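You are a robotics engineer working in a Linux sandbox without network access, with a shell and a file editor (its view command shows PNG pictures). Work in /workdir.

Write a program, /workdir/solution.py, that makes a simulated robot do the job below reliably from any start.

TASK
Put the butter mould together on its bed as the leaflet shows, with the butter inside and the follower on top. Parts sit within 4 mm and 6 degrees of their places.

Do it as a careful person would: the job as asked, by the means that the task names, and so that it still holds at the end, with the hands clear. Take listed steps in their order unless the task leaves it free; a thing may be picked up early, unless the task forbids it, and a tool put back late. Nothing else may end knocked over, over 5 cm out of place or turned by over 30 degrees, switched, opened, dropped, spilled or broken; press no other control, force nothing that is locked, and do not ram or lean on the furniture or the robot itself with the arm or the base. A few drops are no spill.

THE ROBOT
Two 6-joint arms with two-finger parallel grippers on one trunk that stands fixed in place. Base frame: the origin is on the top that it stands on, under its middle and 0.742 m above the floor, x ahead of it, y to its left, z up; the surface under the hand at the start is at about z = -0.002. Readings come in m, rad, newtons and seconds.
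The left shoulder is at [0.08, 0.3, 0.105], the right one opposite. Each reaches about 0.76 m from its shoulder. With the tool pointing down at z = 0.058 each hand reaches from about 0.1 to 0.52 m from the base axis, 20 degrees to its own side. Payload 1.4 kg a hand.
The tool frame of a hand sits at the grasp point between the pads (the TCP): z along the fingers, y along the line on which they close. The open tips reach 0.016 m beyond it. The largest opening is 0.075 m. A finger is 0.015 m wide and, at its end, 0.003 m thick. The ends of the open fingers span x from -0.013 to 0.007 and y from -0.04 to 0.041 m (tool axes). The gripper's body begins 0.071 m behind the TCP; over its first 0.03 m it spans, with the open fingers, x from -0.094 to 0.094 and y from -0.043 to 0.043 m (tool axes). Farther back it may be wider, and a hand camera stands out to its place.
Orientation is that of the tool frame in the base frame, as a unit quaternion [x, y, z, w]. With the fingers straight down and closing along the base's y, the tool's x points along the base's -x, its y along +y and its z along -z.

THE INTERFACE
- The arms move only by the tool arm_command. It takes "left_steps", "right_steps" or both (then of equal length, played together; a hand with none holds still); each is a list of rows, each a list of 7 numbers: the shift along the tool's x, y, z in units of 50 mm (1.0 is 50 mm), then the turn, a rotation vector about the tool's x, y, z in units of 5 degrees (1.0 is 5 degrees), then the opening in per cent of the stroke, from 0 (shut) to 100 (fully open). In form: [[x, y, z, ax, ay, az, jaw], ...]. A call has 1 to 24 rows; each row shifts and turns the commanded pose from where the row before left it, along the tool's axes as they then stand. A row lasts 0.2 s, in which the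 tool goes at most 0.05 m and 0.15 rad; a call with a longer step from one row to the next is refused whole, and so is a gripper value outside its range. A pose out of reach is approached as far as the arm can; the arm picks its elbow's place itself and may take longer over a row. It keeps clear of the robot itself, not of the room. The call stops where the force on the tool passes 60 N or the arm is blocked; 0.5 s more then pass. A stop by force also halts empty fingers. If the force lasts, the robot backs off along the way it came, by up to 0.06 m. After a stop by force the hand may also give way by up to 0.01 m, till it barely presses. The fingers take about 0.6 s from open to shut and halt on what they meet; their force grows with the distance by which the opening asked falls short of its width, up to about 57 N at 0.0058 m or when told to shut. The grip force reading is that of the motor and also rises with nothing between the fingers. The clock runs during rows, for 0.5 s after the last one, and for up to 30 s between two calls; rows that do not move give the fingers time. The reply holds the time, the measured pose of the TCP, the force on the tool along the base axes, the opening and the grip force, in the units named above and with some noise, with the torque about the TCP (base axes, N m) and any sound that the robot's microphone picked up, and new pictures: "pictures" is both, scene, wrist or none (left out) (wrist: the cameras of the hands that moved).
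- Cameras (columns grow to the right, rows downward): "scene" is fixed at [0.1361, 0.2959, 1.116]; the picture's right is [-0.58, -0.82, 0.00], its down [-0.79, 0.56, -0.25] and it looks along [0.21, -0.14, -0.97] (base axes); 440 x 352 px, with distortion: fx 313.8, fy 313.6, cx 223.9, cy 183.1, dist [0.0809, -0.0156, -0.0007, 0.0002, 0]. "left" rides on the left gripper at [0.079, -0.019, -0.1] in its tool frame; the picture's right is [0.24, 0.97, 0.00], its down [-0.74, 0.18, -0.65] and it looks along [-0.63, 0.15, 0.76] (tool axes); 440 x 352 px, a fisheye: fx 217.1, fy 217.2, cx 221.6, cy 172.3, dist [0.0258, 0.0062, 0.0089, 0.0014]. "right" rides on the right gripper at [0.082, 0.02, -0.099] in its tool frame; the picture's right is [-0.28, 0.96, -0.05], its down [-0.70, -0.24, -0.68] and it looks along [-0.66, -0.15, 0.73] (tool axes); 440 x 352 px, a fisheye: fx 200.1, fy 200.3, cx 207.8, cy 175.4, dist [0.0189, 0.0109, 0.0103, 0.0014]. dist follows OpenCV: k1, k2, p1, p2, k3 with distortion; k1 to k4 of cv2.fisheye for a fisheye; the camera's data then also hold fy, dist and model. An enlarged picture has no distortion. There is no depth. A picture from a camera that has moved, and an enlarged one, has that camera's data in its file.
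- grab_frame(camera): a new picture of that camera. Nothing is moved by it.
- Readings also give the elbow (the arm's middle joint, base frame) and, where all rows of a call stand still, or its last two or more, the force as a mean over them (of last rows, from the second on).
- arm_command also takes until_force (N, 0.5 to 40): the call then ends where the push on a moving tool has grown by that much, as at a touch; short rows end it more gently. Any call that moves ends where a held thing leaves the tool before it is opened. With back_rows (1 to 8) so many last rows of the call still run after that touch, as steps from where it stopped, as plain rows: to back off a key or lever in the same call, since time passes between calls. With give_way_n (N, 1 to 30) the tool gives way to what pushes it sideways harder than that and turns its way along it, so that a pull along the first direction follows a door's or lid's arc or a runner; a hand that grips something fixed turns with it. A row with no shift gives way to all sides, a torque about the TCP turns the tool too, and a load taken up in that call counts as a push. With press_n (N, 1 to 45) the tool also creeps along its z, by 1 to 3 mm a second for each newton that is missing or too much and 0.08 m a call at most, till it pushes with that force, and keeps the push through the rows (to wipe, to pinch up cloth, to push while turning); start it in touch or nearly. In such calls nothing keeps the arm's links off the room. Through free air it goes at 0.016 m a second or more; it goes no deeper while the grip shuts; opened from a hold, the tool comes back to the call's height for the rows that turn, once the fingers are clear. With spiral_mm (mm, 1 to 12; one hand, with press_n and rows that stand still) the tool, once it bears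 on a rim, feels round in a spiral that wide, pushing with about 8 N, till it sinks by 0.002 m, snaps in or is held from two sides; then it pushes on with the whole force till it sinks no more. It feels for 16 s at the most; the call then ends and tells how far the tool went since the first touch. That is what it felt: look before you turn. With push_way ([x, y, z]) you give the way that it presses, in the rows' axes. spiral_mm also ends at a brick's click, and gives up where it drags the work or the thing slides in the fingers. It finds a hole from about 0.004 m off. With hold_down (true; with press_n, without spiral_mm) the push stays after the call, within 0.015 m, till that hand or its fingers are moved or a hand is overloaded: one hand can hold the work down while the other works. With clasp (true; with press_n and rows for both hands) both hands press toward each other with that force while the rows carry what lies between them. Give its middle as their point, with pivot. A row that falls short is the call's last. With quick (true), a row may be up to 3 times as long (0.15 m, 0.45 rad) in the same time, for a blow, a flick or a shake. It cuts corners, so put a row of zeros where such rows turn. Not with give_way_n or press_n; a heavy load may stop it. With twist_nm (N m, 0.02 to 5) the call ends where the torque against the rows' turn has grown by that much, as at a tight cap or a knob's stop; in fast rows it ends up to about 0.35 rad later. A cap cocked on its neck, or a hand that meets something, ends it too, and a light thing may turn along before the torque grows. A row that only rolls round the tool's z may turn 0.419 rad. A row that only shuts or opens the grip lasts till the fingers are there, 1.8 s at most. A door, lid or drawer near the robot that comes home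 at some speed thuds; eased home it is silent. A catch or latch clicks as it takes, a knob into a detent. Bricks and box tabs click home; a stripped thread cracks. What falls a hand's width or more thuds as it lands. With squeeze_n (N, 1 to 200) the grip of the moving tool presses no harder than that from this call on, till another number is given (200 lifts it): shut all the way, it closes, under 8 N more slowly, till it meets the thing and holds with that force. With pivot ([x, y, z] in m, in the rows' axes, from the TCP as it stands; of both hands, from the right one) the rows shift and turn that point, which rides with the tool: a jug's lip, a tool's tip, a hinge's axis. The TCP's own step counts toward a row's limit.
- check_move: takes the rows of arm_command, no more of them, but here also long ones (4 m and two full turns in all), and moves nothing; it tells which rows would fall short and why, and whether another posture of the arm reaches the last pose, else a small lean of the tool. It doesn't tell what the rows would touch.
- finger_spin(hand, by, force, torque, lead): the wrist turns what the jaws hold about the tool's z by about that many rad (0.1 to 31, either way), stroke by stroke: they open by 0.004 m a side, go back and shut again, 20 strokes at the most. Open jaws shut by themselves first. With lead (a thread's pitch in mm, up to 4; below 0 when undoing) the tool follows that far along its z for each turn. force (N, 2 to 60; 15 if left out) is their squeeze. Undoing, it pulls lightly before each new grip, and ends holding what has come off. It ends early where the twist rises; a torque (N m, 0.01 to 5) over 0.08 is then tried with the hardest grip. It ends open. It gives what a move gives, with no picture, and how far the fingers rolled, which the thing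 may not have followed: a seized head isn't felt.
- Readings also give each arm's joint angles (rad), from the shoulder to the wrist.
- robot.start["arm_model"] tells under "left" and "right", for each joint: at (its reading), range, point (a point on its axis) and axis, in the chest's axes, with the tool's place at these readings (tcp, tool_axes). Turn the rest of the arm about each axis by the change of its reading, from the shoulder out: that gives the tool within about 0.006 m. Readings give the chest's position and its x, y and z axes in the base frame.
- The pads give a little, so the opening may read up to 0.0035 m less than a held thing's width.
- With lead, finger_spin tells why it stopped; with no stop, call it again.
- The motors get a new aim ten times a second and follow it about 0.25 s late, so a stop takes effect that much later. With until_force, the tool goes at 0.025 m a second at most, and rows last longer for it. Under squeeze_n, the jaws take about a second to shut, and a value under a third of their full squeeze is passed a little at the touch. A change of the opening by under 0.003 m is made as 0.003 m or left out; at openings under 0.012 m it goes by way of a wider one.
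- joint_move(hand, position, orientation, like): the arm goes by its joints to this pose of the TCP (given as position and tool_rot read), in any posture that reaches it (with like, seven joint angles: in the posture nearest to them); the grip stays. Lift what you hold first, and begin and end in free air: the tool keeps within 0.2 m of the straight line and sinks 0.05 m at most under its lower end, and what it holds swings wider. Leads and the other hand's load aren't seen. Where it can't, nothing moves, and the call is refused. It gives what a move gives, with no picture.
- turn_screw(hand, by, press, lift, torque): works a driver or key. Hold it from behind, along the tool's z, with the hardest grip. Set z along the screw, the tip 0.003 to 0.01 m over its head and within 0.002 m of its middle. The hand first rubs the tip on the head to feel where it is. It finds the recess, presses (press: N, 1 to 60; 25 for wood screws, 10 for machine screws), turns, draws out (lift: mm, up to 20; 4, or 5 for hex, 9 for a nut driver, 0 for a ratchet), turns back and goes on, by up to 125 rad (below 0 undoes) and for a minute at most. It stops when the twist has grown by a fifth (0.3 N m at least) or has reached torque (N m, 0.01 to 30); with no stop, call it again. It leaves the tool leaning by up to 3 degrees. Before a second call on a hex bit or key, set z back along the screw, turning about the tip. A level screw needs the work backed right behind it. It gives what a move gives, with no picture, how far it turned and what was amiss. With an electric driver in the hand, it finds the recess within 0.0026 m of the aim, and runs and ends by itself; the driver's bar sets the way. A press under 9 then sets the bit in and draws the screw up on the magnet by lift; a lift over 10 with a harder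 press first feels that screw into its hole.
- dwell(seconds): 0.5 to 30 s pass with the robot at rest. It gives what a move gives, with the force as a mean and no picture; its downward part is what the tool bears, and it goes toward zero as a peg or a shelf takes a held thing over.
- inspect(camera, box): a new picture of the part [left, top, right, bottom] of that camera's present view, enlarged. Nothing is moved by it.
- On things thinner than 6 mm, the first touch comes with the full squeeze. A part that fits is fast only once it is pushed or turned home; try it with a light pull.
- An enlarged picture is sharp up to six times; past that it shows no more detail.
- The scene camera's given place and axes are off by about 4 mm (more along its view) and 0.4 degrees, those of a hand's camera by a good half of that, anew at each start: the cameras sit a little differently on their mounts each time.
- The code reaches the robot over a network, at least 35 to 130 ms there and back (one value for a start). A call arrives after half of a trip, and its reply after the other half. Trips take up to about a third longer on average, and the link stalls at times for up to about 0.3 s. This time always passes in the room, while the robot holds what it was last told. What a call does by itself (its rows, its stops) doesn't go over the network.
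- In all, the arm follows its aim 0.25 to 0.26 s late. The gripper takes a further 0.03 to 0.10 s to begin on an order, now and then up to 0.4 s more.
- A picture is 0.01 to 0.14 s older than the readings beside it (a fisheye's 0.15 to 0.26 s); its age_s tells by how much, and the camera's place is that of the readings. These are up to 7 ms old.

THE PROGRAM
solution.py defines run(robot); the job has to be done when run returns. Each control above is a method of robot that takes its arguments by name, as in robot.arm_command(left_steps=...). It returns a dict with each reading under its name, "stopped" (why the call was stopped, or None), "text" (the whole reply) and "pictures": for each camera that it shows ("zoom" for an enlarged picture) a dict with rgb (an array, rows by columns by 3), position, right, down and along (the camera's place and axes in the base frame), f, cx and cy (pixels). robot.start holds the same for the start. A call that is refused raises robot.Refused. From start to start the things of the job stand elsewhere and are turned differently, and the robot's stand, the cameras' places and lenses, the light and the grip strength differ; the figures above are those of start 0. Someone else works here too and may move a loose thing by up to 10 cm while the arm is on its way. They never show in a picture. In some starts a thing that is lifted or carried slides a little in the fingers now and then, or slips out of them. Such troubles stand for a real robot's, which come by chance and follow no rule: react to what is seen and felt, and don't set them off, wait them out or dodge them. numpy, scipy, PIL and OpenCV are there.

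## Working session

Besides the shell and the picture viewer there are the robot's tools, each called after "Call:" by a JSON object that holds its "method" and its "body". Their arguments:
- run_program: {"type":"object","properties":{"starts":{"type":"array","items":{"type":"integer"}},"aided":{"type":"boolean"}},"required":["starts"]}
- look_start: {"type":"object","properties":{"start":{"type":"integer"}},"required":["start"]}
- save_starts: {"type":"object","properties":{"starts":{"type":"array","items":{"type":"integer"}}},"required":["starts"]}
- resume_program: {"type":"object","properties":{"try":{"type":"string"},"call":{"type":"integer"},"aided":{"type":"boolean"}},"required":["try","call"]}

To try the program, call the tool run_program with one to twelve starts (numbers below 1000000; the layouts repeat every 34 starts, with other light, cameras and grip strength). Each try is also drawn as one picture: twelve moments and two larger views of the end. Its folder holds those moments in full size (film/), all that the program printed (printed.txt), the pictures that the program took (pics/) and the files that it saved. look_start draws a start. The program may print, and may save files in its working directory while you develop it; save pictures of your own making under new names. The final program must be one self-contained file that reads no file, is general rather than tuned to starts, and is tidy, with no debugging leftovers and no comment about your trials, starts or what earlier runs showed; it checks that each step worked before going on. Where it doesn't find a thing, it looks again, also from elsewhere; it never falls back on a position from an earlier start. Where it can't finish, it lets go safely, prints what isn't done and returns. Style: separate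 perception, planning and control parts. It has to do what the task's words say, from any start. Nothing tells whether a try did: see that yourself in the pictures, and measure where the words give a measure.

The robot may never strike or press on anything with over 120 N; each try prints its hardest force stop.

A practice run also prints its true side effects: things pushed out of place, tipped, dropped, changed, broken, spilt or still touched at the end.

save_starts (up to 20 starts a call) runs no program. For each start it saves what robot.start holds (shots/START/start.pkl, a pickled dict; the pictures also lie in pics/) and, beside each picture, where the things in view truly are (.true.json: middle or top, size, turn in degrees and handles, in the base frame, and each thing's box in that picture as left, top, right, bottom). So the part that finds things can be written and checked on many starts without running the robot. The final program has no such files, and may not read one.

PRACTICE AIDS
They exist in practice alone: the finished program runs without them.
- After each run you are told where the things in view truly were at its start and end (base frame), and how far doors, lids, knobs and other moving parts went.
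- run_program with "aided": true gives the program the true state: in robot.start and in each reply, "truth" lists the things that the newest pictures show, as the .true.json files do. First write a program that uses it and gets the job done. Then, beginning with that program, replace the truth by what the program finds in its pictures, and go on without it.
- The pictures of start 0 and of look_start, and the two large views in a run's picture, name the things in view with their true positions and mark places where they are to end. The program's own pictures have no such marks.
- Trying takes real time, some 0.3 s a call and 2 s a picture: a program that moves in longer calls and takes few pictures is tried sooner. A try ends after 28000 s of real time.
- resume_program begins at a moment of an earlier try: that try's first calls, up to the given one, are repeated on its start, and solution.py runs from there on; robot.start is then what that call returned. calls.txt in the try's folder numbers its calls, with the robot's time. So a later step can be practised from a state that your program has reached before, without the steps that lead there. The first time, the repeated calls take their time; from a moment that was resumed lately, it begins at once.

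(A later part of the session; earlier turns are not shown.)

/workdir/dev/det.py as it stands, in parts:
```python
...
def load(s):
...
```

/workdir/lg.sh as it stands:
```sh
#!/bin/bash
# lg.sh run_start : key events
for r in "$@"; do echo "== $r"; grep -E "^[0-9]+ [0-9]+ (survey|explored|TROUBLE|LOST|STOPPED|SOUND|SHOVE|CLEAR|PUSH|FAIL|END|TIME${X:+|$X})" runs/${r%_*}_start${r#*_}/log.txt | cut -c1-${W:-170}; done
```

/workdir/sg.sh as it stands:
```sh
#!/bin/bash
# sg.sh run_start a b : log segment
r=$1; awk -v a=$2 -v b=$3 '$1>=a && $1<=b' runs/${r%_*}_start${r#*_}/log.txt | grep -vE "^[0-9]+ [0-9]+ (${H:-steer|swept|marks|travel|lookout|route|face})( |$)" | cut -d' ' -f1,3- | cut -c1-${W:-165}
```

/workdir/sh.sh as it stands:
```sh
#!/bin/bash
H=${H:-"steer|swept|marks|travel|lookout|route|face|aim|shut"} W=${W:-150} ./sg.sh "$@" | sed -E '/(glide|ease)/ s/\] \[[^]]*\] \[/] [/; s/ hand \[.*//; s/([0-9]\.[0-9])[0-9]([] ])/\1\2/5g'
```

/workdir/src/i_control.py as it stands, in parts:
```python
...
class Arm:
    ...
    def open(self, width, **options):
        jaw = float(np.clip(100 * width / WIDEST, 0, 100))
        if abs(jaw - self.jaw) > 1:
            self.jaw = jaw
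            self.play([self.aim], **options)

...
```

```bash
cd /workdir; rm -rf runs/046*/pics; ./lg.sh 046_365 046_343 046_366 046_342 046_344 046_345 046_346 046_347 046_348 | grep -v TIME
```

```text
== 046_365
43 222 survey [] 0.96
422 1097 PUSH bar 31.08 left 0.50
516 1274 PUSH bar 18.66 left 0.51
790 1795 END <278.1 156.2 18.4 -0.0 -0.0 -122.8> 0.96 sid 0.3/0.4 sid 0.5/0.2 end 0.0/0.0 end 0.0/0.0 but 2.1/0.7 fol 1.0/0.7 bar 0.3/0.9 bar 1.2/0.8 pin 0.4/0.0 pin 0.6/
== 046_343
43 227 survey [] 1.05
368 881 PUSH bar 20.93 left 0.50
499 1112 PUSH bar 31.88 left 1.05
850 1738 END <280.4 135.8 18.3 -0.0 -0.0 -104.5> 1.05 sid 0.4/0.3 sid 0.2/0.2 end 0.0/0.0 end 0.0/0.0 but 2.2/0.4 fol 0.6/0.6 bar 1.3/0.6 bar 0.6/0.2 pin 0.2/0.0 pin 0.7/
== 046_366
43 245 survey [pin] 1.06
75 314 explored []
551 1284 TROUBLE the bar does not go in
592 1375 TROUBLE a pose was out of reach
615 1435 TROUBLE the left hand is held up
656 1509 TROUBLE the bar does not go in
679 1558 TROUBLE the left hand is held up
719 1640 PUSH side 1.98 left 0.65
782 1846 TROUBLE a pose was out of reach
811 1907 TROUBLE a pose was out of reach
840 1960 TROUBLE the bar does not go in
868 2013 TROUBLE a pose was out of reach
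898 2068 TROUBLE the bar does not go in
909 2089 TROUBLE the bar does not come out
918 2103 FAIL Traceback (most recent call last):
933 2128 END <315.4 258.2 20.5 -0.0 -0.0 -127.5> 1.06 sid 1.0/0.3 sid 1.1/0.3 end 0.3/0.2 end 1.1/2.0 bar 106.0/11.5 bar 2.1/0.7
== 046_342
43 236 survey [] 1.06
626 1365 SHOVE butter inf 4.73 right <683.8 -41.5 1.6 3.7 -3.0 5.2> <696.7 -38.1 1.6 4.1 -2.5 21.6>
814 1808 END <426.9 56.1 20.5 -0.0 -0.0 -176.8> 1.06 sid 0.3/0.1 sid 0.5/0.3 end 0.1/0.0 end 0.1/0.0 but 1.0/1.7 bar 0.8/0.7 bar 0.7/0.6 pin 0.2/0.0 pin 0.3/0.0 fol 1.2/0
== 046_344
43 233 survey [] 0.99
417 1034 PUSH bar 30.63 left 0.56
502 1190 PUSH bar 17.22 left 0.55
803 1767 END <344.1 194.8 20.3 -0.0 -0.0 -137.9> 0.99 sid 0.3/0.5 sid 0.4/0.2 end 0.0/0.0 end 0.0/0.0 but 2.3/0.7 fol 0.7/0.4 bar 0.6/0.8 bar 0.9/1.9 pin 0.5/0.0 pin 0.6/
== 046_345
43 236 survey [] 1.01
445 1142 CLEAR bar 9.57 follower
462 1180 STOPPED stopped in row 5 (right hand): the held thing left the tool; the commanded pose is now the measured one
462 1180 TROUBLE stopped in row 5 (right hand): the held thing left the tool; the commanded pose is now the measured one
466 1183 LOST follower <135.4 4.4 122.5 8.1 -9.1 88.7>
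496 1219 explored []
496 1236 CLEAR bar 11.04 follower
569 1370 STOPPED stopped in row 7 (right hand): the held thing left the tool; the commanded pose is now the measured one
569 1370 TROUBLE stopped in row 7 (right hand): the held thing left the tool; the commanded pose is now the measured one
573 1373 LOST bar <474.3 84.5 63.2 23.1 -18.6 -38.5>
600 1418 explored []
663 1529 PUSH bar 31.78 left 0.50
718 1696 STOPPED stopped in row 20 (right hand): the held thing left the tool; the commanded pose is now the measured one
718 1696 TROUBLE stopped in row 20 (right hand): the held thing left the tool; the commanded pose is now the measured one
722 1699 LOST pin <368.9 -176.7 141.2 6.3 -22.8 -150.4>
733 1721 LOST follower <260.5 -281.0 -4.2 -0.6 0.1 95.4>
762 1770 explored [pin]
794 1817 explored [pin]
824 1854 explored []
848 2005 TROUBLE the right hand is held up
903 2212 PUSH bar 0.69 left 1.61
997 2449 STOPPED stopped in row 10 (right hand): the held thing left the tool; the commanded pose is now the measured one
997 2449 TROUBLE stopped in row 10 (right hand): the held thing left the tool; the commanded pose is now the measured one
1001 2452 LOST pin <161.6 110.1 72.8 12.8 -83.7 -35.6>
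1035 2483 explored []
1113 2598 STOPPED stopped in row 5 (left hand): the held thing left the tool; the commanded pose is now the measured one
1113 2598 TROUBLE stopped in row 5 (left hand): the held thing left the tool; the commanded pose is now the measured one
1116 2600 LOST butter <223.4 226.6 39.6 -3.0 1.0 -22.1>
1147 2627 explored []
1171 2664 STOPPED stopped in row 1 (left hand): the held thing left the tool; the commanded pose is now the measured one
1171 2664 TROUBLE stopped in row 1 (left hand): the held thing left the tool; the commanded pose is now the measured one
1173 2666 LOST butter <240.8 220.1 29.9 -5.7 0.7 155.3>
1205 2693 explored []
1223 2719 STOPPED stopped in row 5 (left hand): the held thing left the tool; the commanded pose is now the measured one
1223 2719 TROUBLE stopped in row 5 (left hand): the held thing left the tool; the commanded pose is now the measured one
1227 2722 LOST butter <234.1 209.3 38.6 -2.8 1.3 161.6>
1255 2748 explored []
1280 2783 STOPPED stopped in row 1 (left hand): the held thing left the tool; the commanded pose is now the measured one
1280 2783 TROUBLE stopped in row 1 (left hand): the held thing left the tool; the commanded pose is now the measured one
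1282 2785 LOST butter <223.1 219.4 26.3 -3.6 1.5 158.9>
1314 2813 explored []
1330 2840 STOPPED stopped in row 5 (left hand): the held thing left the tool; the commanded pose is now the measured one
1330 2840 TROUBLE stopped in row 5 (left hand): the held thing left the tool; the commanded pose is now the measured one
1334 2842 LOST butter <236.9 221.6 38.1 -0.6 -2.0 -12.9>
1367 2872 explored []
1386 2905 STOPPED stopped in row 5 (left hand): the held thing left the tool; the commanded pose is now the measured one
1386 2905 TROUBLE stopped in row 5 (left hand): the held thing left the tool; the commanded pose is now the measured one
1389 2907 LOST butter <231.3 223.5 38.8 -2.5 1.1 167.7>
1419 2937 explored []
1490 3048 STOPPED stopped in row 6 (right hand): the held thing left the tool; the commanded pose is now the measured one
1490 3048 TROUBLE stopped in row 6 (right hand): the held thing left the tool; the commanded pose is now the measured one
1494 3050 LOST butter <144.5 148.3 39.8 3.7 4.0 -134.4>
1532 3096 explored []
1549 3130 STOPPED stopped in row 5 (left hand): the held thing left the tool; the commanded pose is now the measured one
1549 3130 TROUBLE stopped in row 5 (left hand): the held thing left the tool; the commanded pose is now the measured one
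1553 3133 LOST butter <144.4 130.1 35.4 -0.7 -1.7 -134.5>
1588 3172 explored []
1746 3468 END <284.8 -36.7 17.9 0.0 0.0 -87.6> 1.01 sid 0.7/0.7 sid 0.9/0.3 end 0.0/0.0 end 0.0/0.0 bar 1.1/0.8 bar 0.7/1.0 pin 0.7/0.0 fol 0.9/1.2 pin 0.6/0.0 but 4.8/1.
== 046_346
43 226 survey [] 0.94
507 1194 PUSH bar 29.99 left 0.50
587 1336 PUSH bar 15.31 left 0.50
867 1884 END <330.5 149.9 16.8 -0.0 -0.0 -126.1> 0.94 sid 0.5/0.2 sid 0.3/0.2 end 0.0/0.0 end 0.0/0.0 but 2.8/1.2 fol 0.9/0.7 bar 0.9/1.3 bar 2.1/1.0 pin 0.1/0.0 pin 0.0/
== 046_347
43 231 survey [] 0.95
445 1080 PUSH bar 15.09 right 0.50
492 1164 STOPPED stopped in row 14 (left hand): the held thing left the tool; the commanded pose is now the measured one
492 1164 TROUBLE stopped in row 14 (left hand): the held thing left the tool; the commanded pose is now the measured one
494 1165 LOST bar <139.7 61.0 31.0 -5.6 2.8 -73.5>
528 1204 explored []
588 1309 PUSH bar 16.32 right 0.55
734 1567 STOPPED stopped in row 5 (left hand): the held thing left the tool; the commanded pose is now the measured one
734 1567 TROUBLE stopped in row 5 (left hand): the held thing left the tool; the commanded pose is now the measured one
737 1569 LOST butter <379.5 298.8 42.1 -8.1 1.8 122.6>
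769 1618 explored []
789 1672 STOPPED stopped in row 5 (left hand): the held thing left the tool; the commanded pose is now the measured one
789 1672 TROUBLE stopped in row 5 (left hand): the held thing left the tool; the commanded pose is now the measured one
793 1675 LOST butter <374.4 301.3 38.2 4.2 9.7 125.1>
825 1724 explored []
985 1995 END <303.5 -24.4 12.4 0.0 0.0 -89.9> 0.95 sid 0.3/0.4 sid 0.4/0.0 end 0.1/0.0 end 0.2/0.0 fol 1.5/1.4 bar 1.1/1.8 pin 0.9/0.0 pin 0.8/0.0 bar 1.1/0.7 but 2.5/1.6
== 046_348
38 218 survey [] 0.93
425 1109 PUSH bar 28.73 left 0.50
507 1257 PUSH bar 17.16 left 0.55
854 1940 END <272.5 162.6 17.1 -0.0 -0.0 -126.6> 0.93 sid 0.4/0.6 sid 1.0/0.3 end 0.0/0.0 end 0.0/0.0 but 1.2/0.8 fol 0.3/0.3 bar 0.8/1.3 bar 1.4/1.4 pin 0.4/0.0 pin 0.6/
```

View /workdir/runs/046_start366/film.png

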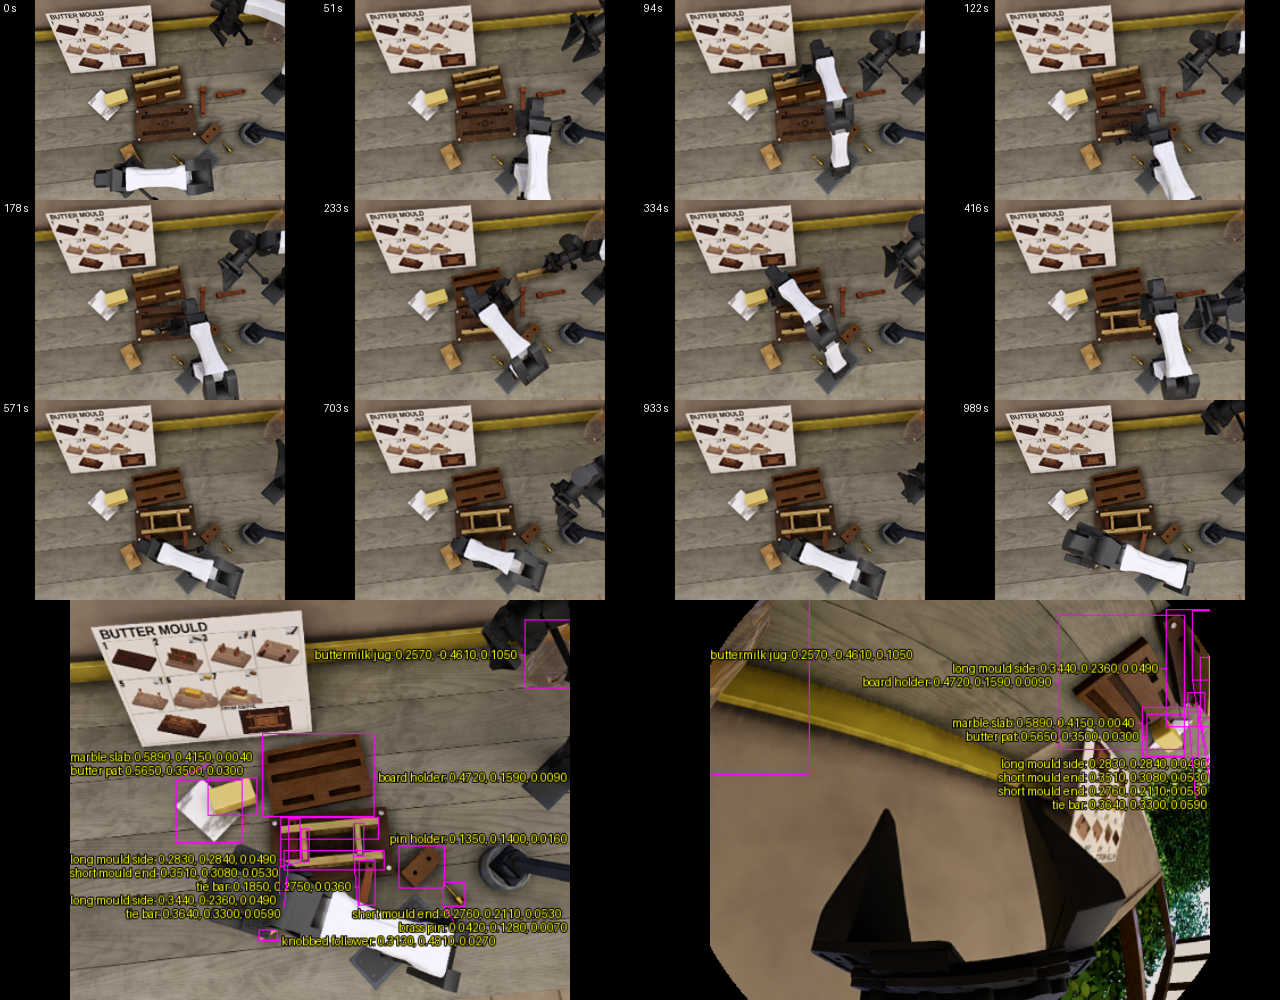

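```bash
cd /workdir && awk '$1>=1090 && $1<=1700' runs/046_start345/log.txt | grep -E " (shut|LEG|STOPPED|BRING|placed|released) " | cut -c1-150; echo;  awk '$1>=715 && $1<=900' runs/046_start347/log.txt | grep -E " (shut|LEG|STOPPED|BRING|placed|released) " | cut -c1-150
```

```text
1092 2571 released pin [[[-0.71 -0.66 1.02] 2.88]]
1092 2572 LEG butter left 3.84 <0.4 -0.0 44.5 -0.0 -170.0 -0.0> <226.6 225.7 -2.8 -2.3 0.6 -21.9> <140.0 140.0 -4.4 0.0 0.0 45.0>
1112 2596 shut 52.40 5.00
1113 2598 STOPPED stopped in row 5 (left hand): the held thing left the tool; the commanded pose is now the measured one
1116 2600 shut 0.00 0.00
1118 2602 shut 74.80 0.00
1147 2628 LEG butter left 5.59 <2.4 -0.0 51.2 -179.3 0.0 15.7> <230.9 223.0 -3.5 -0.3 0.1 154.8> <284.8 -36.7 50.2 0.0 0.0 92.4>
1165 2656 shut 51.60 4.30
1170 2661 BRING False 1.60 <2.4 0.5 60.5 -179.3 0.3 12.1> <284.8 -36.7 38.1 0.0 0.0 92.4>
1171 2664 STOPPED stopped in row 1 (left hand): the held thing left the tool; the commanded pose is now the measured one
1173 2666 shut 0.00 11.90
1175 2667 shut 74.80 0.00
1205 2693 LEG butter left 3.78 <2.4 0.0 48.2 179.3 0.0 -15.7> <226.4 213.5 -2.8 0.2 -1.5 161.7> <284.8 -36.7 54.3 0.0 0.0 92.4>
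1222 2718 shut 52.40 2.30
1223 2719 STOPPED stopped in row 5 (left hand): the held thing left the tool; the commanded pose is now the measured one
1227 2722 shut 0.30 0.00
1229 2723 shut 74.80 0.10
1255 2749 LEG butter left 6.29 <-0.4 0.0 48.5 179.3 -0.0 15.7> <225.5 217.4 -3.8 -0.3 0.4 159.2> <140.0 50.0 -4.4 0.0 0.0 90.0>
1274 2775 shut 51.80 3.70
1279 2781 BRING False 4.67 <-2.5 0.4 59.4 178.6 0.3 20.6> <140.0 110.0 -4.4 0.0 0.0 90.0>
1280 2783 STOPPED stopped in row 1 (left hand): the held thing left the tool; the commanded pose is now the measured one
1282 2785 shut 0.00 9.30
1284 2786 shut 74.80 0.20
1314 2813 LEG butter left 5.06 <-2.4 0.0 51.2 0.0 170.0 0.0> <231.0 225.6 -4.2 2.8 -0.5 -12.6> <284.8 -36.7 50.2 0.0 0.0 -87.6>
1329 2838 shut 52.40 2.70
1330 2840 STOPPED stopped in row 5 (left hand): the held thing left the tool; the commanded pose is now the measured one
1334 2842 shut 0.00 0.10
1336 2844 shut 74.80 0.10
1367 2873 LEG butter left 5.93 <2.4 0.0 48.2 179.3 0.0 -15.7> <226.6 226.3 -3.9 -0.9 -4.6 167.8> <284.8 -36.7 50.2 0.0 0.0 92.4>
1385 2902 shut 51.80 4.60
1386 2905 STOPPED stopped in row 5 (left hand): the held thing left the tool; the commanded pose is now the measured one
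1389 2907 shut 0.50 0.10
1391 2908 shut 74.80 0.10
1419 2938 LEG butter left 6.88 <-1.8 0.0 44.3 177.3 -0.0 31.3> <225.6 227.4 -4.2 -0.8 0.6 168.1> <140.0 140.0 -4.4 -0.0 -0.0 -135.0>
1437 2968 shut 47.80 4.40
1443 2977 BRING False 4.84 <-1.8 2.3 47.1 -176.0 0.3 -32.3> <140.0 140.0 -4.4 -0.0 -0.0 -135.0>
1466 3013 placed butter True [0.41 0.28 -0.00] 2.72
1472 3020 released butter []
1472 3020 LEG butter right 1.53 <2.4 -0.0 51.2 -179.3 0.0 15.7> <142.8 136.9 -3.5 -0.4 0.4 -134.7> <284.8 -36.7 50.2 0.0 0.0 -87.6>
1489 3045 shut 49.40 3.60
1490 3048 STOPPED stopped in row 6 (right hand): the held thing left the tool; the commanded pose is now the measured one
1492 3049 shut 74.50 0.10
1494 3050 shut 0.00 0.00
1532 3097 LEG butter left 2.24 <-2.4 0.0 48.2 0.0 170.0 0.0> <143.2 135.1 -4.3 0.2 -0.4 -134.0> <284.8 -36.7 50.2 0.0 0.0 -87.6>
1548 3128 shut 49.40 4.50
1549 3130 STOPPED stopped in row 5 (left hand): the held thing left the tool; the commanded pose is now the measured one
1553 3133 shut 0.00 0.10
1555 3134 shut 74.80 0.10
1588 3172 LEG butter left 2.79 <4.9 0.0 46.9 173.9 0.0 -46.6> <140.3 140.5 -4.0 0.8 -2.1 45.7> <284.8 -36.7 54.3 0.0 0.0 92.4>
1606 3209 shut 47.80 6.50
1611 3216 BRING False 1.47 <6.0 1.7 48.0 172.9 2.1 -46.9> <284.8 -36.7 54.3 0.0 0.0 92.4>
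1634 3262 placed butter True [-1.29 -0.06 -0.02] 0.12
1640 3274 released butter [[[2.71 3.88 0.20] 1.05]]
1640 3274 LEG follower right 0.18 <3.7 -0.0 52.7 -177.3 0.0 31.3> <315.4 -288.8 -4.1 -1.4 -0.4 96.4> <285.2 -36.7 66.4 0.0 0.0 -87.6>
1658 3299 shut 28.90 58.40
1663 3304 BRING False 0.09 <4.0 -0.2 53.2 177.1 0.0 -31.1> <285.2 -36.7 66.4 0.0 0.0 -87.6>
1693 3361 placed follower True [0.30 0.58 -0.12] 0.67
1699 3373 released follower [[[0.73 0.59 -0.14] 0.34]]

733 1565 shut 48.00 4.70
734 1567 STOPPED stopped in row 5 (left hand): the held thing left the tool; the commanded pose is now the measured one
737 1569 shut 0.00 0.00
739 1570 shut 75.00 0.00
769 1619 LEG butter left 2.56 <2.4 -0.0 48.5 -179.3 0.0 15.7> <373.0 303.2 -4.6 5.5 7.5 125.5> <303.5 -24.4 42.8 0.0 0.0 90.1>
788 1670 shut 49.20 1.50
789 1672 STOPPED stopped in row 5 (left hand): the held thing left the tool; the commanded pose is now the measured one
793 1675 shut 0.00 0.00
795 1676 shut 75.00 0.10
825 1725 LEG butter left 2.70 <2.4 0.0 45.7 179.3 0.0 -15.7> <376.5 318.0 -6.7 -2.5 -3.2 124.3> <303.5 -24.4 46.6 0.0 0.0 90.1>
843 1761 shut 48.60 2.70
848 1766 BRING False 1.62 <3.4 -0.2 44.6 179.3 0.2 -14.6> <303.5 -24.4 46.6 0.0 0.0 90.1>
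855 1788 BRING False 2.03 <2.9 0.5 51.3 179.5 2.0 -10.9> <303.5 -24.4 39.0 0.0 0.0 90.1>
881 1834 placed butter True [0.16 -0.03 0.22] 0.99
887 1843 released butter [[[-2.46 0.32 -0.00] 1.58]]
887 1843 LEG follower left 0.46 <-3.7 0.0 49.9 0.0 160.0 0.0> <183.1 230.7 -7.4 0.5 -0.7 43.5> <303.9 -24.4 58.0 0.0 0.0 -89.9>
900 1862 shut 26.70 58.90
```

```bash
cd /workdir && ls -t dev | head -20; cat dev/$(ls -t dev | grep ^h_ | head -1); python - <<'E'
import json
for r in ('046_start345','046_start347'):
    T=json.load(open('runs/%s/truth.json'%r))
    last=None
    for n,t in T:
        for o in t or []:
            if 'butter pat' in str(o.get('name')):
                s=(o.get('size'))
                if s!=last: print(r,n,o);last=s
E
```

```text
h_sq.py
h_pre.py
h_id.py
barp.py
geo.py
h_map.py
hull.py
harness.py
wat.py
replay.py
mon.sh
mem.py
det2.py
hue.py
gp.py
lostv.py
syn.py
stuck.py
h_drop.py
fall.py
H=job.hands;S=job.scene
while not S.of_kind('butter'): H.explore()
p=S.of_kind('butter')[0];leg=job.planner.carry(p,job.mould.ways_in(p));arm=H.arms[leg.limb];w=leg.width/MM;h=leg.limb.hand
class Done(Exception): pass
op=lambda: leg.limb.stance.opening/MM
F=lambda: REC.last[h+'_finger_force']
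def go(x,n=2,**k):
    arm.jaw=float(min(100,100*x*MM/WIDEST))
    try: arm.play([arm.aim]*n,**k)
    except Trouble: o.append('L')
def trial(sq):
    global w,o
    j0=arm.jaw;T=leg.limb.tool;o=[]
    for k in range(22):
        o.append('|');go(w+13,1,squeeze_n=200)
        U=T@shift(y=.0012*(-1)**k)@turn(z=1.5*DEG*(-1)**(k//2));arm.glide(U)
        for d in (1.0,1.9,1.9,1.9,1.9):
            go(w-d+9,2,squeeze_n=200);p=w+9-op()
            go(0,7,squeeze_n=2)
            if op()>w+1: o.append('again');go(0,4)
            o.append('%.0f>%.0f/%.0f'%(10*p,10*(w-op()),F()))
            W=op()+np.interp(F(),(0,2.8,4.6,8.7,20),(0,1.4,2.2,3.1,4))
            if W<w-1.2:
                if F()<.7: go(0,10);W=op()+np.interp(F(),(0,2.8,4.6,8.7,20),(0,1.4,2.2,3.1,4))
                o.append('DENT%.1f'%(w-W));w=W
    debug('SQ',*o)
    go(75)
    raise Done
arm.shut=trial
try:
    while not H.grasp(leg): leg=job.planner.carry(p,job.mould.ways_in(p))
except Done: pass
046_start345 0 {'name': 'butter pat', 'centre': [0.233, 0.228, 0.014], 'size': [0.1, 0.054, 0.047], 'yaw': -22.0, 'tilt': 0, 'foot_top_z': [-0.009, 0.038]}
046_start347 0 {'name': 'butter pat', 'centre': [0.365, 0.295, 0.021], 'size': [0.093, 0.05, 0.043], 'yaw': 123.0, 'tilt': 5, 'foot_top_z': [-0.005, 0.047]}
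```

```bash
cd /workdir && sed -n '1105,1114p;1428,1439p' runs/046_start345/calls.txt | cut -c1-420; ./sh.sh 046_345 1100 1114 | cut -c1-200
```

```text
1105 1324.8 s inspect
1106 1327.1 s arm_command
1107 1328.1 s arm_command
1108 1329.1 s arm_command
1109 1330.1 s arm_command
1110 1331.0 s arm_command
1111 1332.4 s arm_command
1112 1333.2 s arm_command
1113 1336.2 s arm_command
1114 1337.2 s arm_command
1428 1592.7 s grab_frame
1429 1592.8 s inspect
1430 1592.8 s inspect
1431 1592.9 s inspect
1432 1595.4 s arm_command
1433 1596.3 s arm_command
1434 1597.5 s arm_command
1435 1598.5 s arm_command
1436 1600.8 s arm_command
1437 1602.5 s arm_command
1438 1604.1 s arm_command
1439 1605.1 s arm_command
1100 look butter  4 0.68 517 0.97 1.00 all 0.60 body [0.0 -0.0 0.4 -0.6 -0.0 -0.1]
1101 glide [0.46 -0.09 -0.36 0.00 0.1 -0.4] [-0.2 0.6 0.2]
1105 look butter  4 0.68 511 0.99 1.00 all 0.61 body [0.0 0.1 -0.1 0.1 -0.0 -0.0]
1108 glide [0.09 0.21 -0.21 0.04 -0.0 0.0] [0.1 -0.1 0.4]
1113 STOPPED stopped in row 5 (left hand): the held thing left the tool; the commanded pose is now the measured one
1113 TROUBLE stopped in row 5 (left hand): the held thing left the tool; the commanded pose is now the measured one
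```

```bash
cd /workdir && cat src/f_scene.py
```

```text
class Stance(Frame):
    """The true tool pose of an arm at one reading, with the camera and the solids that ride on it."""

    def __init__(self, limb, read, opening):
        super().__init__()
        self.limb, self.read, self.opening, self.load = limb, read, opening, limb.load
        self.expect()
        figure = limb.figure
        self.camera = Frame(figure.mount, self)
        links = inverse(self.local) @ figure.link_poses(figure.kin.solve(self.local))
        self.solids = [Body("robot", shape, shift(y=sign * opening / 2), self) for sign, shape in figure.gloves.items()]
        self.solids += [Body("robot", shape, where, self) for shape, where in zip([figure.PALM, *figure.LINKS], [None, *links])]
        self.bracket = [Body("robot", figure.CAMERA, None, self.camera), Body("robot", figure.stalk, None, self)]

    def expect(self):
        """Goes back to the pose that is to be expected from what the other stances have shown."""
        self.limb.calibration.forget(self)
        error, self.doubt = self.limb.calibration.error(self.read, self.load)
        self.local = nudged(self.read, error)


class Limb:
    """What is known of one arm."""

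    def __init__(self, hand, start):
        self.hand, self.held, self.load, self.width, self.stance = hand, None, 0.0, 0.0, None
        self.figure = Figure(hand, inverse(self.reading(start)) @ Picture.placed(start["pictures"][hand]))
        self.kin, self.calibration = self.figure.kin, Calibration(self.figure.kin)
        self.setbacks = []      # the postures in which steps have failed
        self.update(start)

    def reading(self, reply):
        return pose(Rotation.from_quat(reply[self.hand + "_tool_rot"]).as_matrix(), reply[self.hand + "_position"])

    def update(self, reply):
        read, opening, old = self.reading(reply), reply[self.hand + "_grip_width"], self.stance
        if not old or abs(opening - old.opening) > MM or norm(twist_between(old.read, read) * (1, 1, 1, 0.07, 0.07, 0.07)) > 0.4 * MM:
            self.stance = Stance(self, read, opening)
        if self.held:
            self.held.parent = self.stance

    @property
    def tool(self):
        return self.stance.local

    @property
    def posture(self):
        return self.kin.solve(self.tool)

    @property
    def cargo(self):
        """Points of the held part in the tool's frame."""
        return apply(self.held.local, dots(self.held.shape)) if self.held else None

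    def take(self, part):
        part.attach(self.stance)
        self.held, self.load, self.width = part, Kit.MASSES[part.kind] * (part.shape.mm / MM) ** 3, self.stance.opening

    def still_holds(self):
        return self.stance.opening > max(0.35 * self.width, 2.5 * MM)

    def let_go(self):
        if self.held:
            self.held.attach(None)
        self.held, self.load = None, 0.0

    def reading_for(self, tool):
        """What the motors will read when the tool is truly at this pose."""
        read = tool
        for _ in range(3):
            read = tool @ inverse(nudged(np.eye(4), self.calibration.error(read, self.load)[0]))
        return read


class Cameras:
    """Takes pictures and gives each its place."""

    def __init__(self, robot, limbs):
        self.robot, self.limbs, self.stand = robot, limbs, robot_stand()
        self.fixed = Frame(Picture.placed(robot.start["pictures"]["scene"]))
        self.fixed.doubt = spread((3, 3, 6), 0.35)
        self.lenses = {name: Picture(data, None) for name, data in robot.start["pictures"].items()}

    def frame(self, name):
        return self.fixed if name == "scene" else self.limbs[name].stance.camera

    def solids(self, name):
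        return self.stand + [solid for limb in self.limbs.values()
                             for solid in limb.stance.solids + limb.stance.bracket * (limb.hand != name)]

    def lens(self, name):
        """A picture that serves to tell where things would show."""
        self.lenses[name].frame = self.frame(name)
        return self.lenses[name]

    def whole(self, name):
        return Picture(self.robot.grab_frame(camera=name)["pictures"][name], self.frame(name), self.solids(name))

    def part(self, name, low, high):
        size = self.lenses[name].size
        box = [int(v) for v in (*np.clip(low, 0, size - 30), *np.clip(high, 30, size))]
        try:
            return Picture(self.robot.inspect(camera=name, box=box)["pictures"]["zoom"], self.frame(name), self.solids(name))
        except self.robot.Refused:
            debug("REFUSED", name, box)
            return self.whole(name)

    def close_up(self, name, points):
        pixels = self.lens(name).project(points)
        middle, half = (pixels.min(0) + pixels.max(0)) / 2, np.clip(np.ptp(pixels, axis=0) / 2 + 8, 32, 110)
        return self.part(name, middle - half, middle + half)

    def close_ups(self, points):
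        """A close-up from each camera that has some of the points in sight."""
        pictures = []
        for name in self.lenses:
            lens = self.lens(name)
            shown = lens.shows(lens.project(points))
            if (shown & (cast(self.solids(name), lens.eye, points - lens.eye)[0] < 1)).mean() > 0.15:
                pictures.append(self.close_up(name, points[shown]))
        return pictures

    def mosaic(self, name, points, zoom=3):
        """The whole view, enlarged, and pieced together from sharp parts where it shows the points."""
        data = self.robot.grab_frame(camera=name)["pictures"][name]
        lens, rgb = self.lens(name), cv2.resize(data["rgb"], None, fx=zoom, fy=zoom, interpolation=cv2.INTER_CUBIC)
        pixels = lens.project(points)
        pixels = np.vstack([pixels[lens.shows(pixels)], lens.middle])
        low, high = np.maximum(pixels.min(0) - 8, 0), np.minimum(pixels.max(0) + 8, lens.size)
        counts = np.ceil((high - low) * zoom / lens.size).astype(int)
        for cell in np.ndindex(*counts):
            a, b = (np.rint(low + (high - low) * (np.array(cell) + k) / counts).astype(int) for k in (0, 1))
            if ((pixels >= a) & (pixels < b)).all(1).sum() < 4:
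                continue
            tile = self.part(name, a - 3, b + 3)
            grid = np.stack(np.meshgrid(np.arange(a[0], b[0]), np.arange(a[1], b[1])), -1)
            source = cv2.resize(tile.project(lens.eye + lens.rays(grid)), None, fx=zoom, fy=zoom)
            blurred, sharp = rgb[a[1] * zoom:b[1] * zoom, a[0] * zoom:b[0] * zoom], sample(tile.rgb, source)
            good = tile.shows(source) & np.kron(lens.shows(grid), np.ones((zoom, zoom), bool))
            if good.any():
                blurred[good] = np.clip(sharp[good] * (blurred[good].mean(0) / (sharp[good].mean(0) + 0.01)), 0, 255)
        larger = {key: data[key] * zoom for key in ("f", "fy", "cx", "cy") if key in data}
        return Picture(dict(data, rgb=rgb, **larger), self.frame(name), self.solids(name))

    def measure_mount(self, name):
        """Finds a hand camera's true place from where it sees its own fingers."""
        stance, figure = self.limbs[name].stance, self.limbs[name].figure
        fingers = [Body("finger", shape, shift(y=sign * stance.opening / 2), stance) for sign, shape in figure.fingers.items()]
        picture = self.close_up(name, np.concatenate([apply(finger.world, finger.shape.corners) for finger in fingers]))
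        picture.robot = []
        fit = Fit([picture], fingers, [], {stance.camera: spread((1.5, 1.5, 3), 0.12)}).search().refine()
        if fit.support()[0] < 0.35:
            fit.undo()
        figure.mount = stance.camera.local


def level_doubt(body, shifts, turns):
    """The covariance of a body's pose from deviations of its middle along and about the world's axes."""
    into = carry(inverse(body.world) @ shift(*body.centre))
    return into @ spread(shifts, turns) @ into.T


def area(centre, radius, level):
    """A grid of points on and above a round patch of the table."""
    steps = np.linspace(-radius, radius, 27)
    return np.array([(centre[0] + x, centre[1] + y, level + z)
                     for x in steps for y in steps for z in (0, 0.06) if np.hypot(x, y) <= radius])


class Scene:
    """Where everything is. The world frame is the base frame, pinned to the bolted-down bed."""

    WORK_MIDDLE, WORK_RADIUS = np.array([0.33, 0.0]), 0.62
    CELL = 0.01
    LOOSE = ("butter", "follower", "block", "bar", "bar", "pin", "pin")

    def __init__(self, cameras):
        self.cameras, self.level = cameras, -0.004
        self.kit, self.bed, self.holder, self.bodies = Kit(1.0), None, None, []
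        self.cells = np.stack(np.meshgrid(np.arange(-10, 90), np.arange(-70, 70)), -1) * self.CELL
        self.bare = np.zeros(self.cells.shape[:2], np.float32)
        self.interest = np.zeros(self.bare.shape)       # how likely it is that something missing lies there
        self.region = np.zeros(self.bare.shape)         # the same before any look
        self.lost, self.facings, self.random = [], {}, np.random.default_rng(0)

    def of_kind(self, kind):
        return [body for body in self.bodies if body.kind == kind]

    def top_view(self, picture, centre=WORK_MIDDLE, radius=WORK_RADIUS):
        return TopView(picture, self.level, np.maximum(centre[:2] - radius, (-0.12, -1)), centre[:2] + radius)

    def is_bare(self, points):
        """Tells for each point whether a camera has seen the bare table under it."""
        return sample(self.bare, (points[..., :2] - self.cells[0, 0]) / self.CELL) > 0.6

    def sight_bed(self, picture):
        """The pose, as seen in one picture, of a bed of standard size."""
        bed, best = self.kit.body("bed"), (0.3, None, None)
        for _, guess in self.top_view(picture).guesses([bed], [], 4):
            for degrees in (0, 180):
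                bed.local = guess @ self.kit.at(degrees=degrees)
                sight = np.append(apply(inverse(bed.local), picture.eye), (0, 0, 0)) * 0.045
                fit = Fit([picture], [bed], [], {bed: spread(6, (2, 2, 4)) + np.outer(sight, sight)})
                support, count = fit.search(1000).search().refine().support()
                if count > 150 and support > best[0]:
                    best = support, bed.local, fit.covariance(bed)
        return best

    def find_bed(self, pictures):
        """Finds the bed's place and the kit's size, and by the bed the cameras' true places."""
        sights = [(picture, *self.sight_bed(picture)) for picture in pictures]
        sights = sorted([sight for sight in sights if sight[2] is not None], key=lambda sight: -sight[1])
        if not sights:
            return False
        first = sights[0][2]
        sights = [sight for sight in sights if norm(twist_between(first, sight[2]) * (5, 5, 0, 5, 5, 5)) < 1]

        def placed(values):
            return shift(*values[:2], values[2] + 22 * MM * values[4]) @ turn(z=values[3])

        def scaled(picture, seen, scale):
            return pose(seen[:3, :3], picture.eye + scale * (seen[:3, 3] - picture.eye))

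        def misfit(values):
            out = [(values[2] - self.level) / 0.005, (values[4] - 1) / 0.05]
            for picture, _, seen, doubt in sights:
                mover = picture.mover
                into = carry(inverse(seen) @ mover.world)
                root = np.linalg.cholesky(into @ mover.doubt @ into.T + 4 * doubt)
                out += list(np.linalg.solve(root, twist_between(placed(values), scaled(picture, seen, values[4]))))
            return out

        values = optimize.least_squares(misfit, [*first[:2, 3], self.level, heading(first), 1.0], loss="soft_l1", f_scale=2).x
        self.level, self.kit = values[2], Kit(values[4])
        self.bed = self.kit.body("bed", placed(values))
        self.bodies.append(self.bed)
        away = (self.cells - values[:2]) @ self.bed.local[:2, :2] - (0, 0.04)
        self.interest, self.region = (np.exp(-((away / size) ** 4).sum(-1)) for size in ((0.48, 0.3), (0.55, 0.36)))
        self.region *= self.region > 0.15
        for picture, _, seen, _ in sights:
            self.register(picture, self.bed.local @ inverse(scaled(picture, seen, values[4])) @ picture.mover.local)
        return True

    def aim(self, picture, marks, guess=None):
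        """A camera's place as known things show it, and the doubt of its expected place, which is larger if that is far off."""
        mover, options = picture.mover, []
        guess = mover.local if guess is None else guess
        if isinstance(mover, Stance):
            mover.expect()
        for doubt in (mover.doubt, 3 * mover.doubt + spread(4, 0.5)) if marks else ():
            fit = Fit([picture], marks, self.bodies, {mover: 2 * doubt})
            mover.local = guess
            support = fit.resume().search(1200).search().refine().support()[0]
            options.append((support if options else max(support + 0.05, 0.33), mover.local, doubt))
            anchored = self.bed in marks and fit.support(self.bed)[1] > 60
            fit.undo()
            if not anchored:
                break
        debug("aim", *[(option[0], md(twist_between(mover.local, option[1]))) for option in options if option[0] >= options[0][0]])
        return max(options, key=lambda option: option[0], default=(0, mover.local, mover.doubt))[1:]

    def register(self, picture, guess=None):
        """Corrects a camera's place by the things whose places are known."""
        mover, (guess, doubt) = picture.mover, self.aim(picture, self.marks(), guess)
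        fit = Fit([picture], self.marks(), self.bodies, {mover: doubt})
        mover.local = guess
        support, count = fit.resume().refine().support()
        if support < 0.25 or count < 60:
            fit.undo()
            return False
        self.trust(fit, mover)
        return True

    def marks(self):
        return [body for body in self.bodies if body.kind != "leaflet" and not isinstance(body.parent, Stance)]

    @staticmethod
    def trust(fit, mover):
        mover.doubt = fit.covariance(mover)
        if isinstance(mover, Stance):
            index = fit.frames.index(mover)
            mover.limb.calibration.learn(mover, fit.first[index], fit.priors[index])

    def find_holder(self, pictures):
        holder = self.kit.body("holder")
        boards = [self.kit.body(kind, where, holder) for kind, where in self.kit.in_holder()]
        guesses = [(*guess, [picture]) for picture in pictures
                   for guess in self.top_view(picture, self.bed.centre, 0.55).guesses([holder] + boards, self.bodies, 8)]
        if self.weigh([holder] + boards, [guess[1:] for guess in guesses if guess[0] > 0.3], pictures):
            self.holder = holder
            for board in boards:
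                board.attach(None)
                board.doubt = spread((2, 1.5, 1), (1, 0.5, 1))

    def find_leaflet(self, pictures):
        """Breeds places, headings and sizes of the card till it is white inside and not white around."""
        across, along = np.array([-40, -14, -5, 5, 14, 40, 110]), np.linspace(-0.9, 0.9, 7)
< truncated lines 300-304 >
...maps = []
        for picture in pictures:
            small = picture.reduced(3)
            coarse = np.stack(np.meshgrid(*(np.arange(1.5, n, 4) for n in small.size)), -1)
            free = cast(small.robot + self.bodies, small.eye, small.rays(coarse.reshape(-1, 2)))[2] < 0
            free = cv2.resize(np.float32(free).reshape(coarse.shape[:2]), tuple(small.size)) * small.valid
            white = (tint(small.rgb) - picture.table) @ (1, -0.8, 0)
            white = np.tanh(4 * white / np.clip(np.percentile(white, 98), 0.25, 0.7) - 2)
            maps.append((small, np.float32(white * free)))

        def scores(trials):
            turned = np.einsum("nij,pj->npi", axis_turns(2, trials[:, 2]), points) * trials[:, 3, None, None]
            placed = turned + np.column_stack([trials[:, :2], np.full(len(trials), self.level)])[:, None]
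            whites = sum(sample(white, small.project(placed)) for small, white in maps)
            return whites @ np.where(inside > 0, 1, -0.7) / len(points) - 3 * (trials[:, 3] - 1) ** 2

        random = np.random.default_rng(0)
        middle = np.array([*self.bed.centre[:2], heading(self.bed.local), 1.0])
        trials = middle + random.uniform(-1, 1, (4000, 4)) * (0.75, 0.75, 0.7, 0.07)
        for width in np.geomspace(1.2, 0.05, 20):
            trials = trials[np.argsort(-in_batches(scores, 250, trials))[:30]]
            steps = random.normal(size=(450, 4)) * (0.04, 0.04, 0.15, 0.04) * width
            trials = np.vstack([trials, np.repeat(trials, 15, 0) + steps])
        x, y, angle, scale = trials[0]
        debug("found", "leaflet", scores(trials[:1]), scale)
        if scores(trials[:1])[0] > 0.15:
            self.bodies.append(leaflet(scale, shift(x, y, self.level) @ turn(z=angle)))

    def evidence(self, picture, group, doubt):
        """Fits a group to one picture and tells how much speaks for it there, or against it if below zero."""
        support, count = Fit([picture], group, self.bodies, {group[0]: doubt}).search().refine().support()
        colour, share, _ = colour_match(picture, group[0], self.bodies + group[1:])
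        debug("ev", support, count, colour, share)
        return (support + colour - 0.8 - 2 * max(0.27 - support, 0)) * min(count / 60, 1) * share

    def weigh(self, group, guesses, pictures):
        """Tries poses of group[0], on which the others ride, and adds them to the scene if one is borne out.

        Each guess comes with the pictures to which it is fitted first.
        """
        body, best, tried = group[0], (0.1, None, None), []
        tilt = dict(holder=1, pin=8).get(body.kind, 4)
        for guess, sources in guesses:
            body.local = guess
            doubt = level_doubt(body, (5, 5, tilt / 2), (tilt, tilt, 7))
            support, count = Fit(sources, group, self.bodies, {body: doubt}).search().refine().support()
            where, worth = body.local, 0
            if support < 0.15 or any(norm(twist_between(old, where) * (20, 20, 20, 1, 1, 1)) < 0.05 for old in tried):
                continue
            tried.append(where)
            for picture in pictures:
                worth += max(self.evidence(picture, group, doubt / len(sources)), -0.3)
                body.local = where
            strayed = [norm((old.centre - body.centre)[:2]) for old in self.lost if old.kind == body.kind]
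            if strayed:      # it is likely to be near by, and perhaps on other things, where colour tells little
                worth += 6 * min(support - 0.29, 0.14) * min(count / 400, 1) - 0.6 * min(min(strayed) / 0.4, 1) ** 2
            elif body.kind in self.LOOSE:
                worth -= 8 * self.buried(body)
            if body.kind == "follower" and lean(where) > 150 * DEG:      # its knob hardly shows against its plate
                worth /= 2
            debug("seek", body.kind, support, count, worth, body.centre / MM)
            if worth > 0.1 and worth + support > best[0]:
                best = worth + support, where, doubt
        if best[1] is None:
            return False
        debug("found", body.kind, best[0])
        body.local, body.doubt = best[1], best[2] / 2
        self.bodies += group
        return True

    def seek(self, kind, clues):
        """Looks all over for one thing, and most of all round the place where one like it was lost."""
        body, random = self.kit.body(kind), self.random
        before = [old for old in self.lost if old.kind == kind]
        cells = random.choice(self.cells.reshape(-1, 2), 100000, p=(self.region / self.region.sum()).ravel())
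        places = np.vstack([old.centre[:2] + random.normal(size=(8000, 2)) * 0.055 for old in before[-1:]] + [cells])
        places += random.uniform(-0.005, 0.005, places.shape)
        relief, rests = Relief(self.marks() + self.cameras.stand[:3], self.level), self.kit.rests(kind, bool(before))
        for clue in clues:
            clue.tune(body.shape, clue.lens.eye[2] - self.level - 0.05)
        found = dragnet(body.shape, rests[:1] * 2 + rests, clues, relief, places[bool(before) | (relief.under(places) < self.level + MM)], random)
        debug("net", kind, *["%.2f" % score + fmt(apply(where, body.shape.centre) / MM) for score, where in found[:4]])
        guesses = [where for score, where in found if score > max(0.5 * found[0][0], 0.25)]
        if before:
            known = [old.local for old in before] + [self.bed.local @ seat for seat in self.kit.seats().get(kind, [])]
            guesses += [where for where in known if all(norm(apply(where, body.shape.centre) - other.centre) > 0.01 for other in self.bodies)]
        pictures = [clue.picture for clue in clues]
        if self.weigh([body], [(guess, pictures) for guess in guesses], pictures) and before:
            self.lost.remove(min(before, key=lambda old: norm(old.centre - body.centre)))

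    def lose(self, body):
        """Forgets where a thing is; it will be sought first round its last place."""
        debug("LOST", body.kind, body.world)
        self.bodies.remove(body)
        self.lost.append(body)
        self.interest += 5 * np.exp(-(norm(self.cells - body.centre[:2]) / 0.14) ** 2)

    def blind_spots(self):
        """Points of the table on which something missing may lie, and weights that tell how likely that is."""
        points = np.pad(self.cells.reshape(-1, 2), ((0, 0), (0, 1)), constant_values=self.level + 0.008)
        weights = self.interest * (gaps_between(self.bodies + self.cameras.stand, points) > 0).reshape(self.bare.shape)
        weights = (weights ** 2 / (ndimage.uniform_filter(weights, 9) + 1e-9)).ravel()
        chosen, counts = np.unique(np.searchsorted(np.cumsum(weights), np.arange(0.5, 200) / 200 * weights.sum()), return_counts=True)
        return points[chosen], counts.astype(float)

    def note(self, picture, bare):
        """Keeps track of where the table has been seen, and how closely."""
        points = np.pad(self.cells, ((0, 0), (0, 0), (0, 1)), constant_values=self.level + 0.008)
        rays = points - picture.eye
        hidden = cast(self.bodies + picture.robot, picture.eye, rays.reshape(-1, 3))[0].reshape(bare.shape) > 1
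        closeness = np.minimum(0.3 / norm(rays), 1) ** 2 * picture.shows(picture.project(points))
        self.interest *= 1 - np.maximum(0.7 * bare ** 3, np.where(hidden, 0.25, 0.8) * closeness)
        self.bare = np.maximum(self.bare, bare)

    def missing(self):
        found = [body.kind for body in self.bodies]
        wanted = ("bed", "holder", "leaflet") + ("side", "side", "end", "end") * bool(self.holder) + self.LOOSE
        return [kind for i, kind in enumerate(wanted) if wanted[:i + 1].count(kind) > found.count(kind)]

    def survey(self, pictures):
        """Looks in the pictures for all that has not been found yet."""
        if not self.bed and not self.find_bed(pictures):
            return
        placed = [picture for picture in pictures if self.register(picture)]
        if not self.holder:
            self.find_holder(placed)
            placed = [picture for picture in pictures if picture in placed or self.register(picture)]
        placed = [picture for picture in pictures if picture in placed or np.trace(picture.mover.doubt) < 1e-3]
        bare = {picture: self.top_view(picture, self.bed.centre, 0.55).bare(self.cells) for picture in placed}
        if "leaflet" in self.missing() and placed:
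            self.find_leaflet(placed)
        sought, falls = [kind for kind in self.missing() if kind in Kit.MASSES and placed], self.lost[-1:] * bool(placed)
        clues = [Clues(picture, self.bodies) for picture in placed if sought]
        for kind in sought:
            self.seek(kind, clues)
        for fallen in falls:
            self.muster(fallen.centre, placed)
        for picture in placed:
            self.note(picture, bare[picture])

    def muster(self, place, pictures):
        """Checks on the loose things round a place where something has fallen."""
        for mark in [mark for mark in self.marks() if norm((mark.centre - place)[:2]) < 0.25 < 2 * norm(mark.centre - self.bed.centre)]:
            fit = Fit(pictures, [mark], self.bodies, {mark: level_doubt(mark, 1.5, 1)}).refine()
            support, count = fit.support()
            fit.undo()
            debug("muster", mark.kind, support, count)
            if support < 0.27 and count > 150 and not self.follow(mark, pictures) and support < 0.14 and mark is not self.holder:
                self.lose(mark)

    def balance(self, picture):
        """Finds the table's tint in a picture."""
        pixels = np.stack(np.meshgrid(*(np.linspace(0, n, 30) for n in picture.size)), -1).reshape(-1, 2)
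        pixels = pixels[picture.shows(pixels)]
        near = norm(picture.on_level(pixels, self.level) - self.bed.centre) < 0.55
        pixels = pixels[near & (cast(self.bodies + picture.robot, picture.eye, picture.rays(pixels))[2] < 0)]
        picture.table = TopView.commonest(tint(picture.colours(pixels)))
        return picture

    def locate(self, body, limb, doubt, site=None):
        """Measures a thing, lying or held, against the hand and a site; False if it is not about there."""
        points = body.shape.corners + np.sign(body.shape.corners - body.shape.centre) * 6 * MM
        points = np.concatenate([apply(where, points) for where in (body.world, site) if where is not None])
        pictures = [self.balance(self.cameras.whole(limb.hand))] + self.cameras.close_ups(points)
        debug_save("look", (self, body, limb, doubt, pictures), self.kit)
        found = self.measure(body, limb, doubt, pictures)
        if found and body.kind == "side" and site is None:
            self.face(body, pictures)
        return found

    def measure(self, body, limb, doubt, pictures):
        stance, wide, held = limb.stance, pictures[0], body is limb.held
        marks = sorted([mark for mark in self.marks() if mark is not body],
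                       key=lambda mark: norm(mark.centre - body.centre) - mark.shape.radius)
        marks = [mark for mark in marks if wide.shows(wide.project(apply(mark.world, mark.shape.corners))).any()][:7]
        sighted, prior = self.aim(wide, marks + [body] * (not held))
        free = {picture.mover: picture.mover.doubt + spread(0.3, 0.02) for picture in pictures}
        free.update({mark: mark.doubt for mark in marks if mark is not self.bed})
        free.update({stance: prior, body: doubt})
        fit = Fit(pictures, [body] + marks, self.bodies, free)
        stance.local = sighted
        Fit(pictures, [body], self.bodies, {body: doubt}).search(800).search()
        fit.resume().refine((3.0, 2.0, 1.0))
        strays = [mark for mark in marks if mark is not self.bed and fit.support(mark)[0] < 0.24 and fit.support(mark)[1] > 50]
        debug("marks", *["%s:%.2f/%d" % (m.kind[:3], *fit.support(m)) for m in marks])
        if strays:
            fit.bodies = [other for other in fit.bodies if other not in strays]
            fit.refine((3.0, 1.0))
        support, count = fit.support(body)
        colour, share, tints = colour_match(wide, body, [other for other in self.bodies if other is not body])
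        debug("look", body.kind, "held" * held, len(pictures), support, count, colour, share, "all", fit.support()[0], "body", md(twist_between(fit.first[fit.frames.index(body)], body.local)), "hand", md(twist_between(fit.first[fit.frames.index(stance)], stance.local)))
        if count < 25 or support + 0.5 * share * min(colour - 0.2, 0) < 0.23 or not held and self.buried(body) > 0.5:
            fit.undo()
            return False
        if support > 0.33 and share > 0.6:
            body.shape.hue.learn(tints)
        for frame, first in zip(fit.frames, fit.first):
            if frame is stance or frame is body.parent:
                self.trust(fit, frame)
            elif frame is body or frame in fit.bodies and fit.support(frame)[1] > 80:
                frame.doubt, frame.misses = fit.covariance(frame) + level_doubt(frame, 0.4, 0.2), 0
            else:
                frame.local = first
        for mark in strays:
            self.follow(mark, pictures)
        return True

    def buried(self, body):
        """The share of a thing that seems to lie inside the table or other things."""
        points = apply(body.world, dots(body.shape, 0.006))
        inside = gaps_between([mark for mark in self.marks() if mark is not body], points) < -3 * MM
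        return np.mean(inside | (points[:, 2] < self.level - 6 * MM))

    def follow(self, mark, pictures):
        """Finds a thing again that has shifted a little, or else counts it as missed."""
        doubt = level_doubt(mark, (8, 8, 1), (1, 1, 6)) + spread(0, (10 * (mark.kind in ("side", "end")), 0, 0))
        fit = Fit(pictures, [mark], self.bodies, {mark: doubt}).search(800).search().refine()
        support, count = fit.support()
        debug("follow", mark.kind, support, count, md(twist_between(fit.first[0], mark.local)))
        if support > 0.38 and count > 80:
            mark.doubt, mark.misses = level_doubt(mark, 2, 1), 0
        else:
            fit.undo()
            mark.misses += 1
        return mark.misses == 0

    def face(self, side, pictures):
        """Gathers evidence of which way round a long side is; only its housings and mortises tell."""
        first, options, fits = side.local, [], []
        for flip in self.kit.flips("side"):
            side.local = first @ flip
            support, count = Fit(pictures, [side], self.bodies, {side: level_doubt(side, 1, 0.5)}).refine().support()
            options.append(side.local if options else first)
            fits.append((support, count))
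        supports, counts = np.transpose(fits)
        votes = 0.7 * self.facings.get(side, np.array([20.0, 0, 0, 0])) + (supports - 0.2) * counts * (supports.max() > 0.35)
        debug("face", votes)
        side.local, self.facings[side] = options[votes.argmax()], votes[np.arange(4) ^ votes.argmax()]
```

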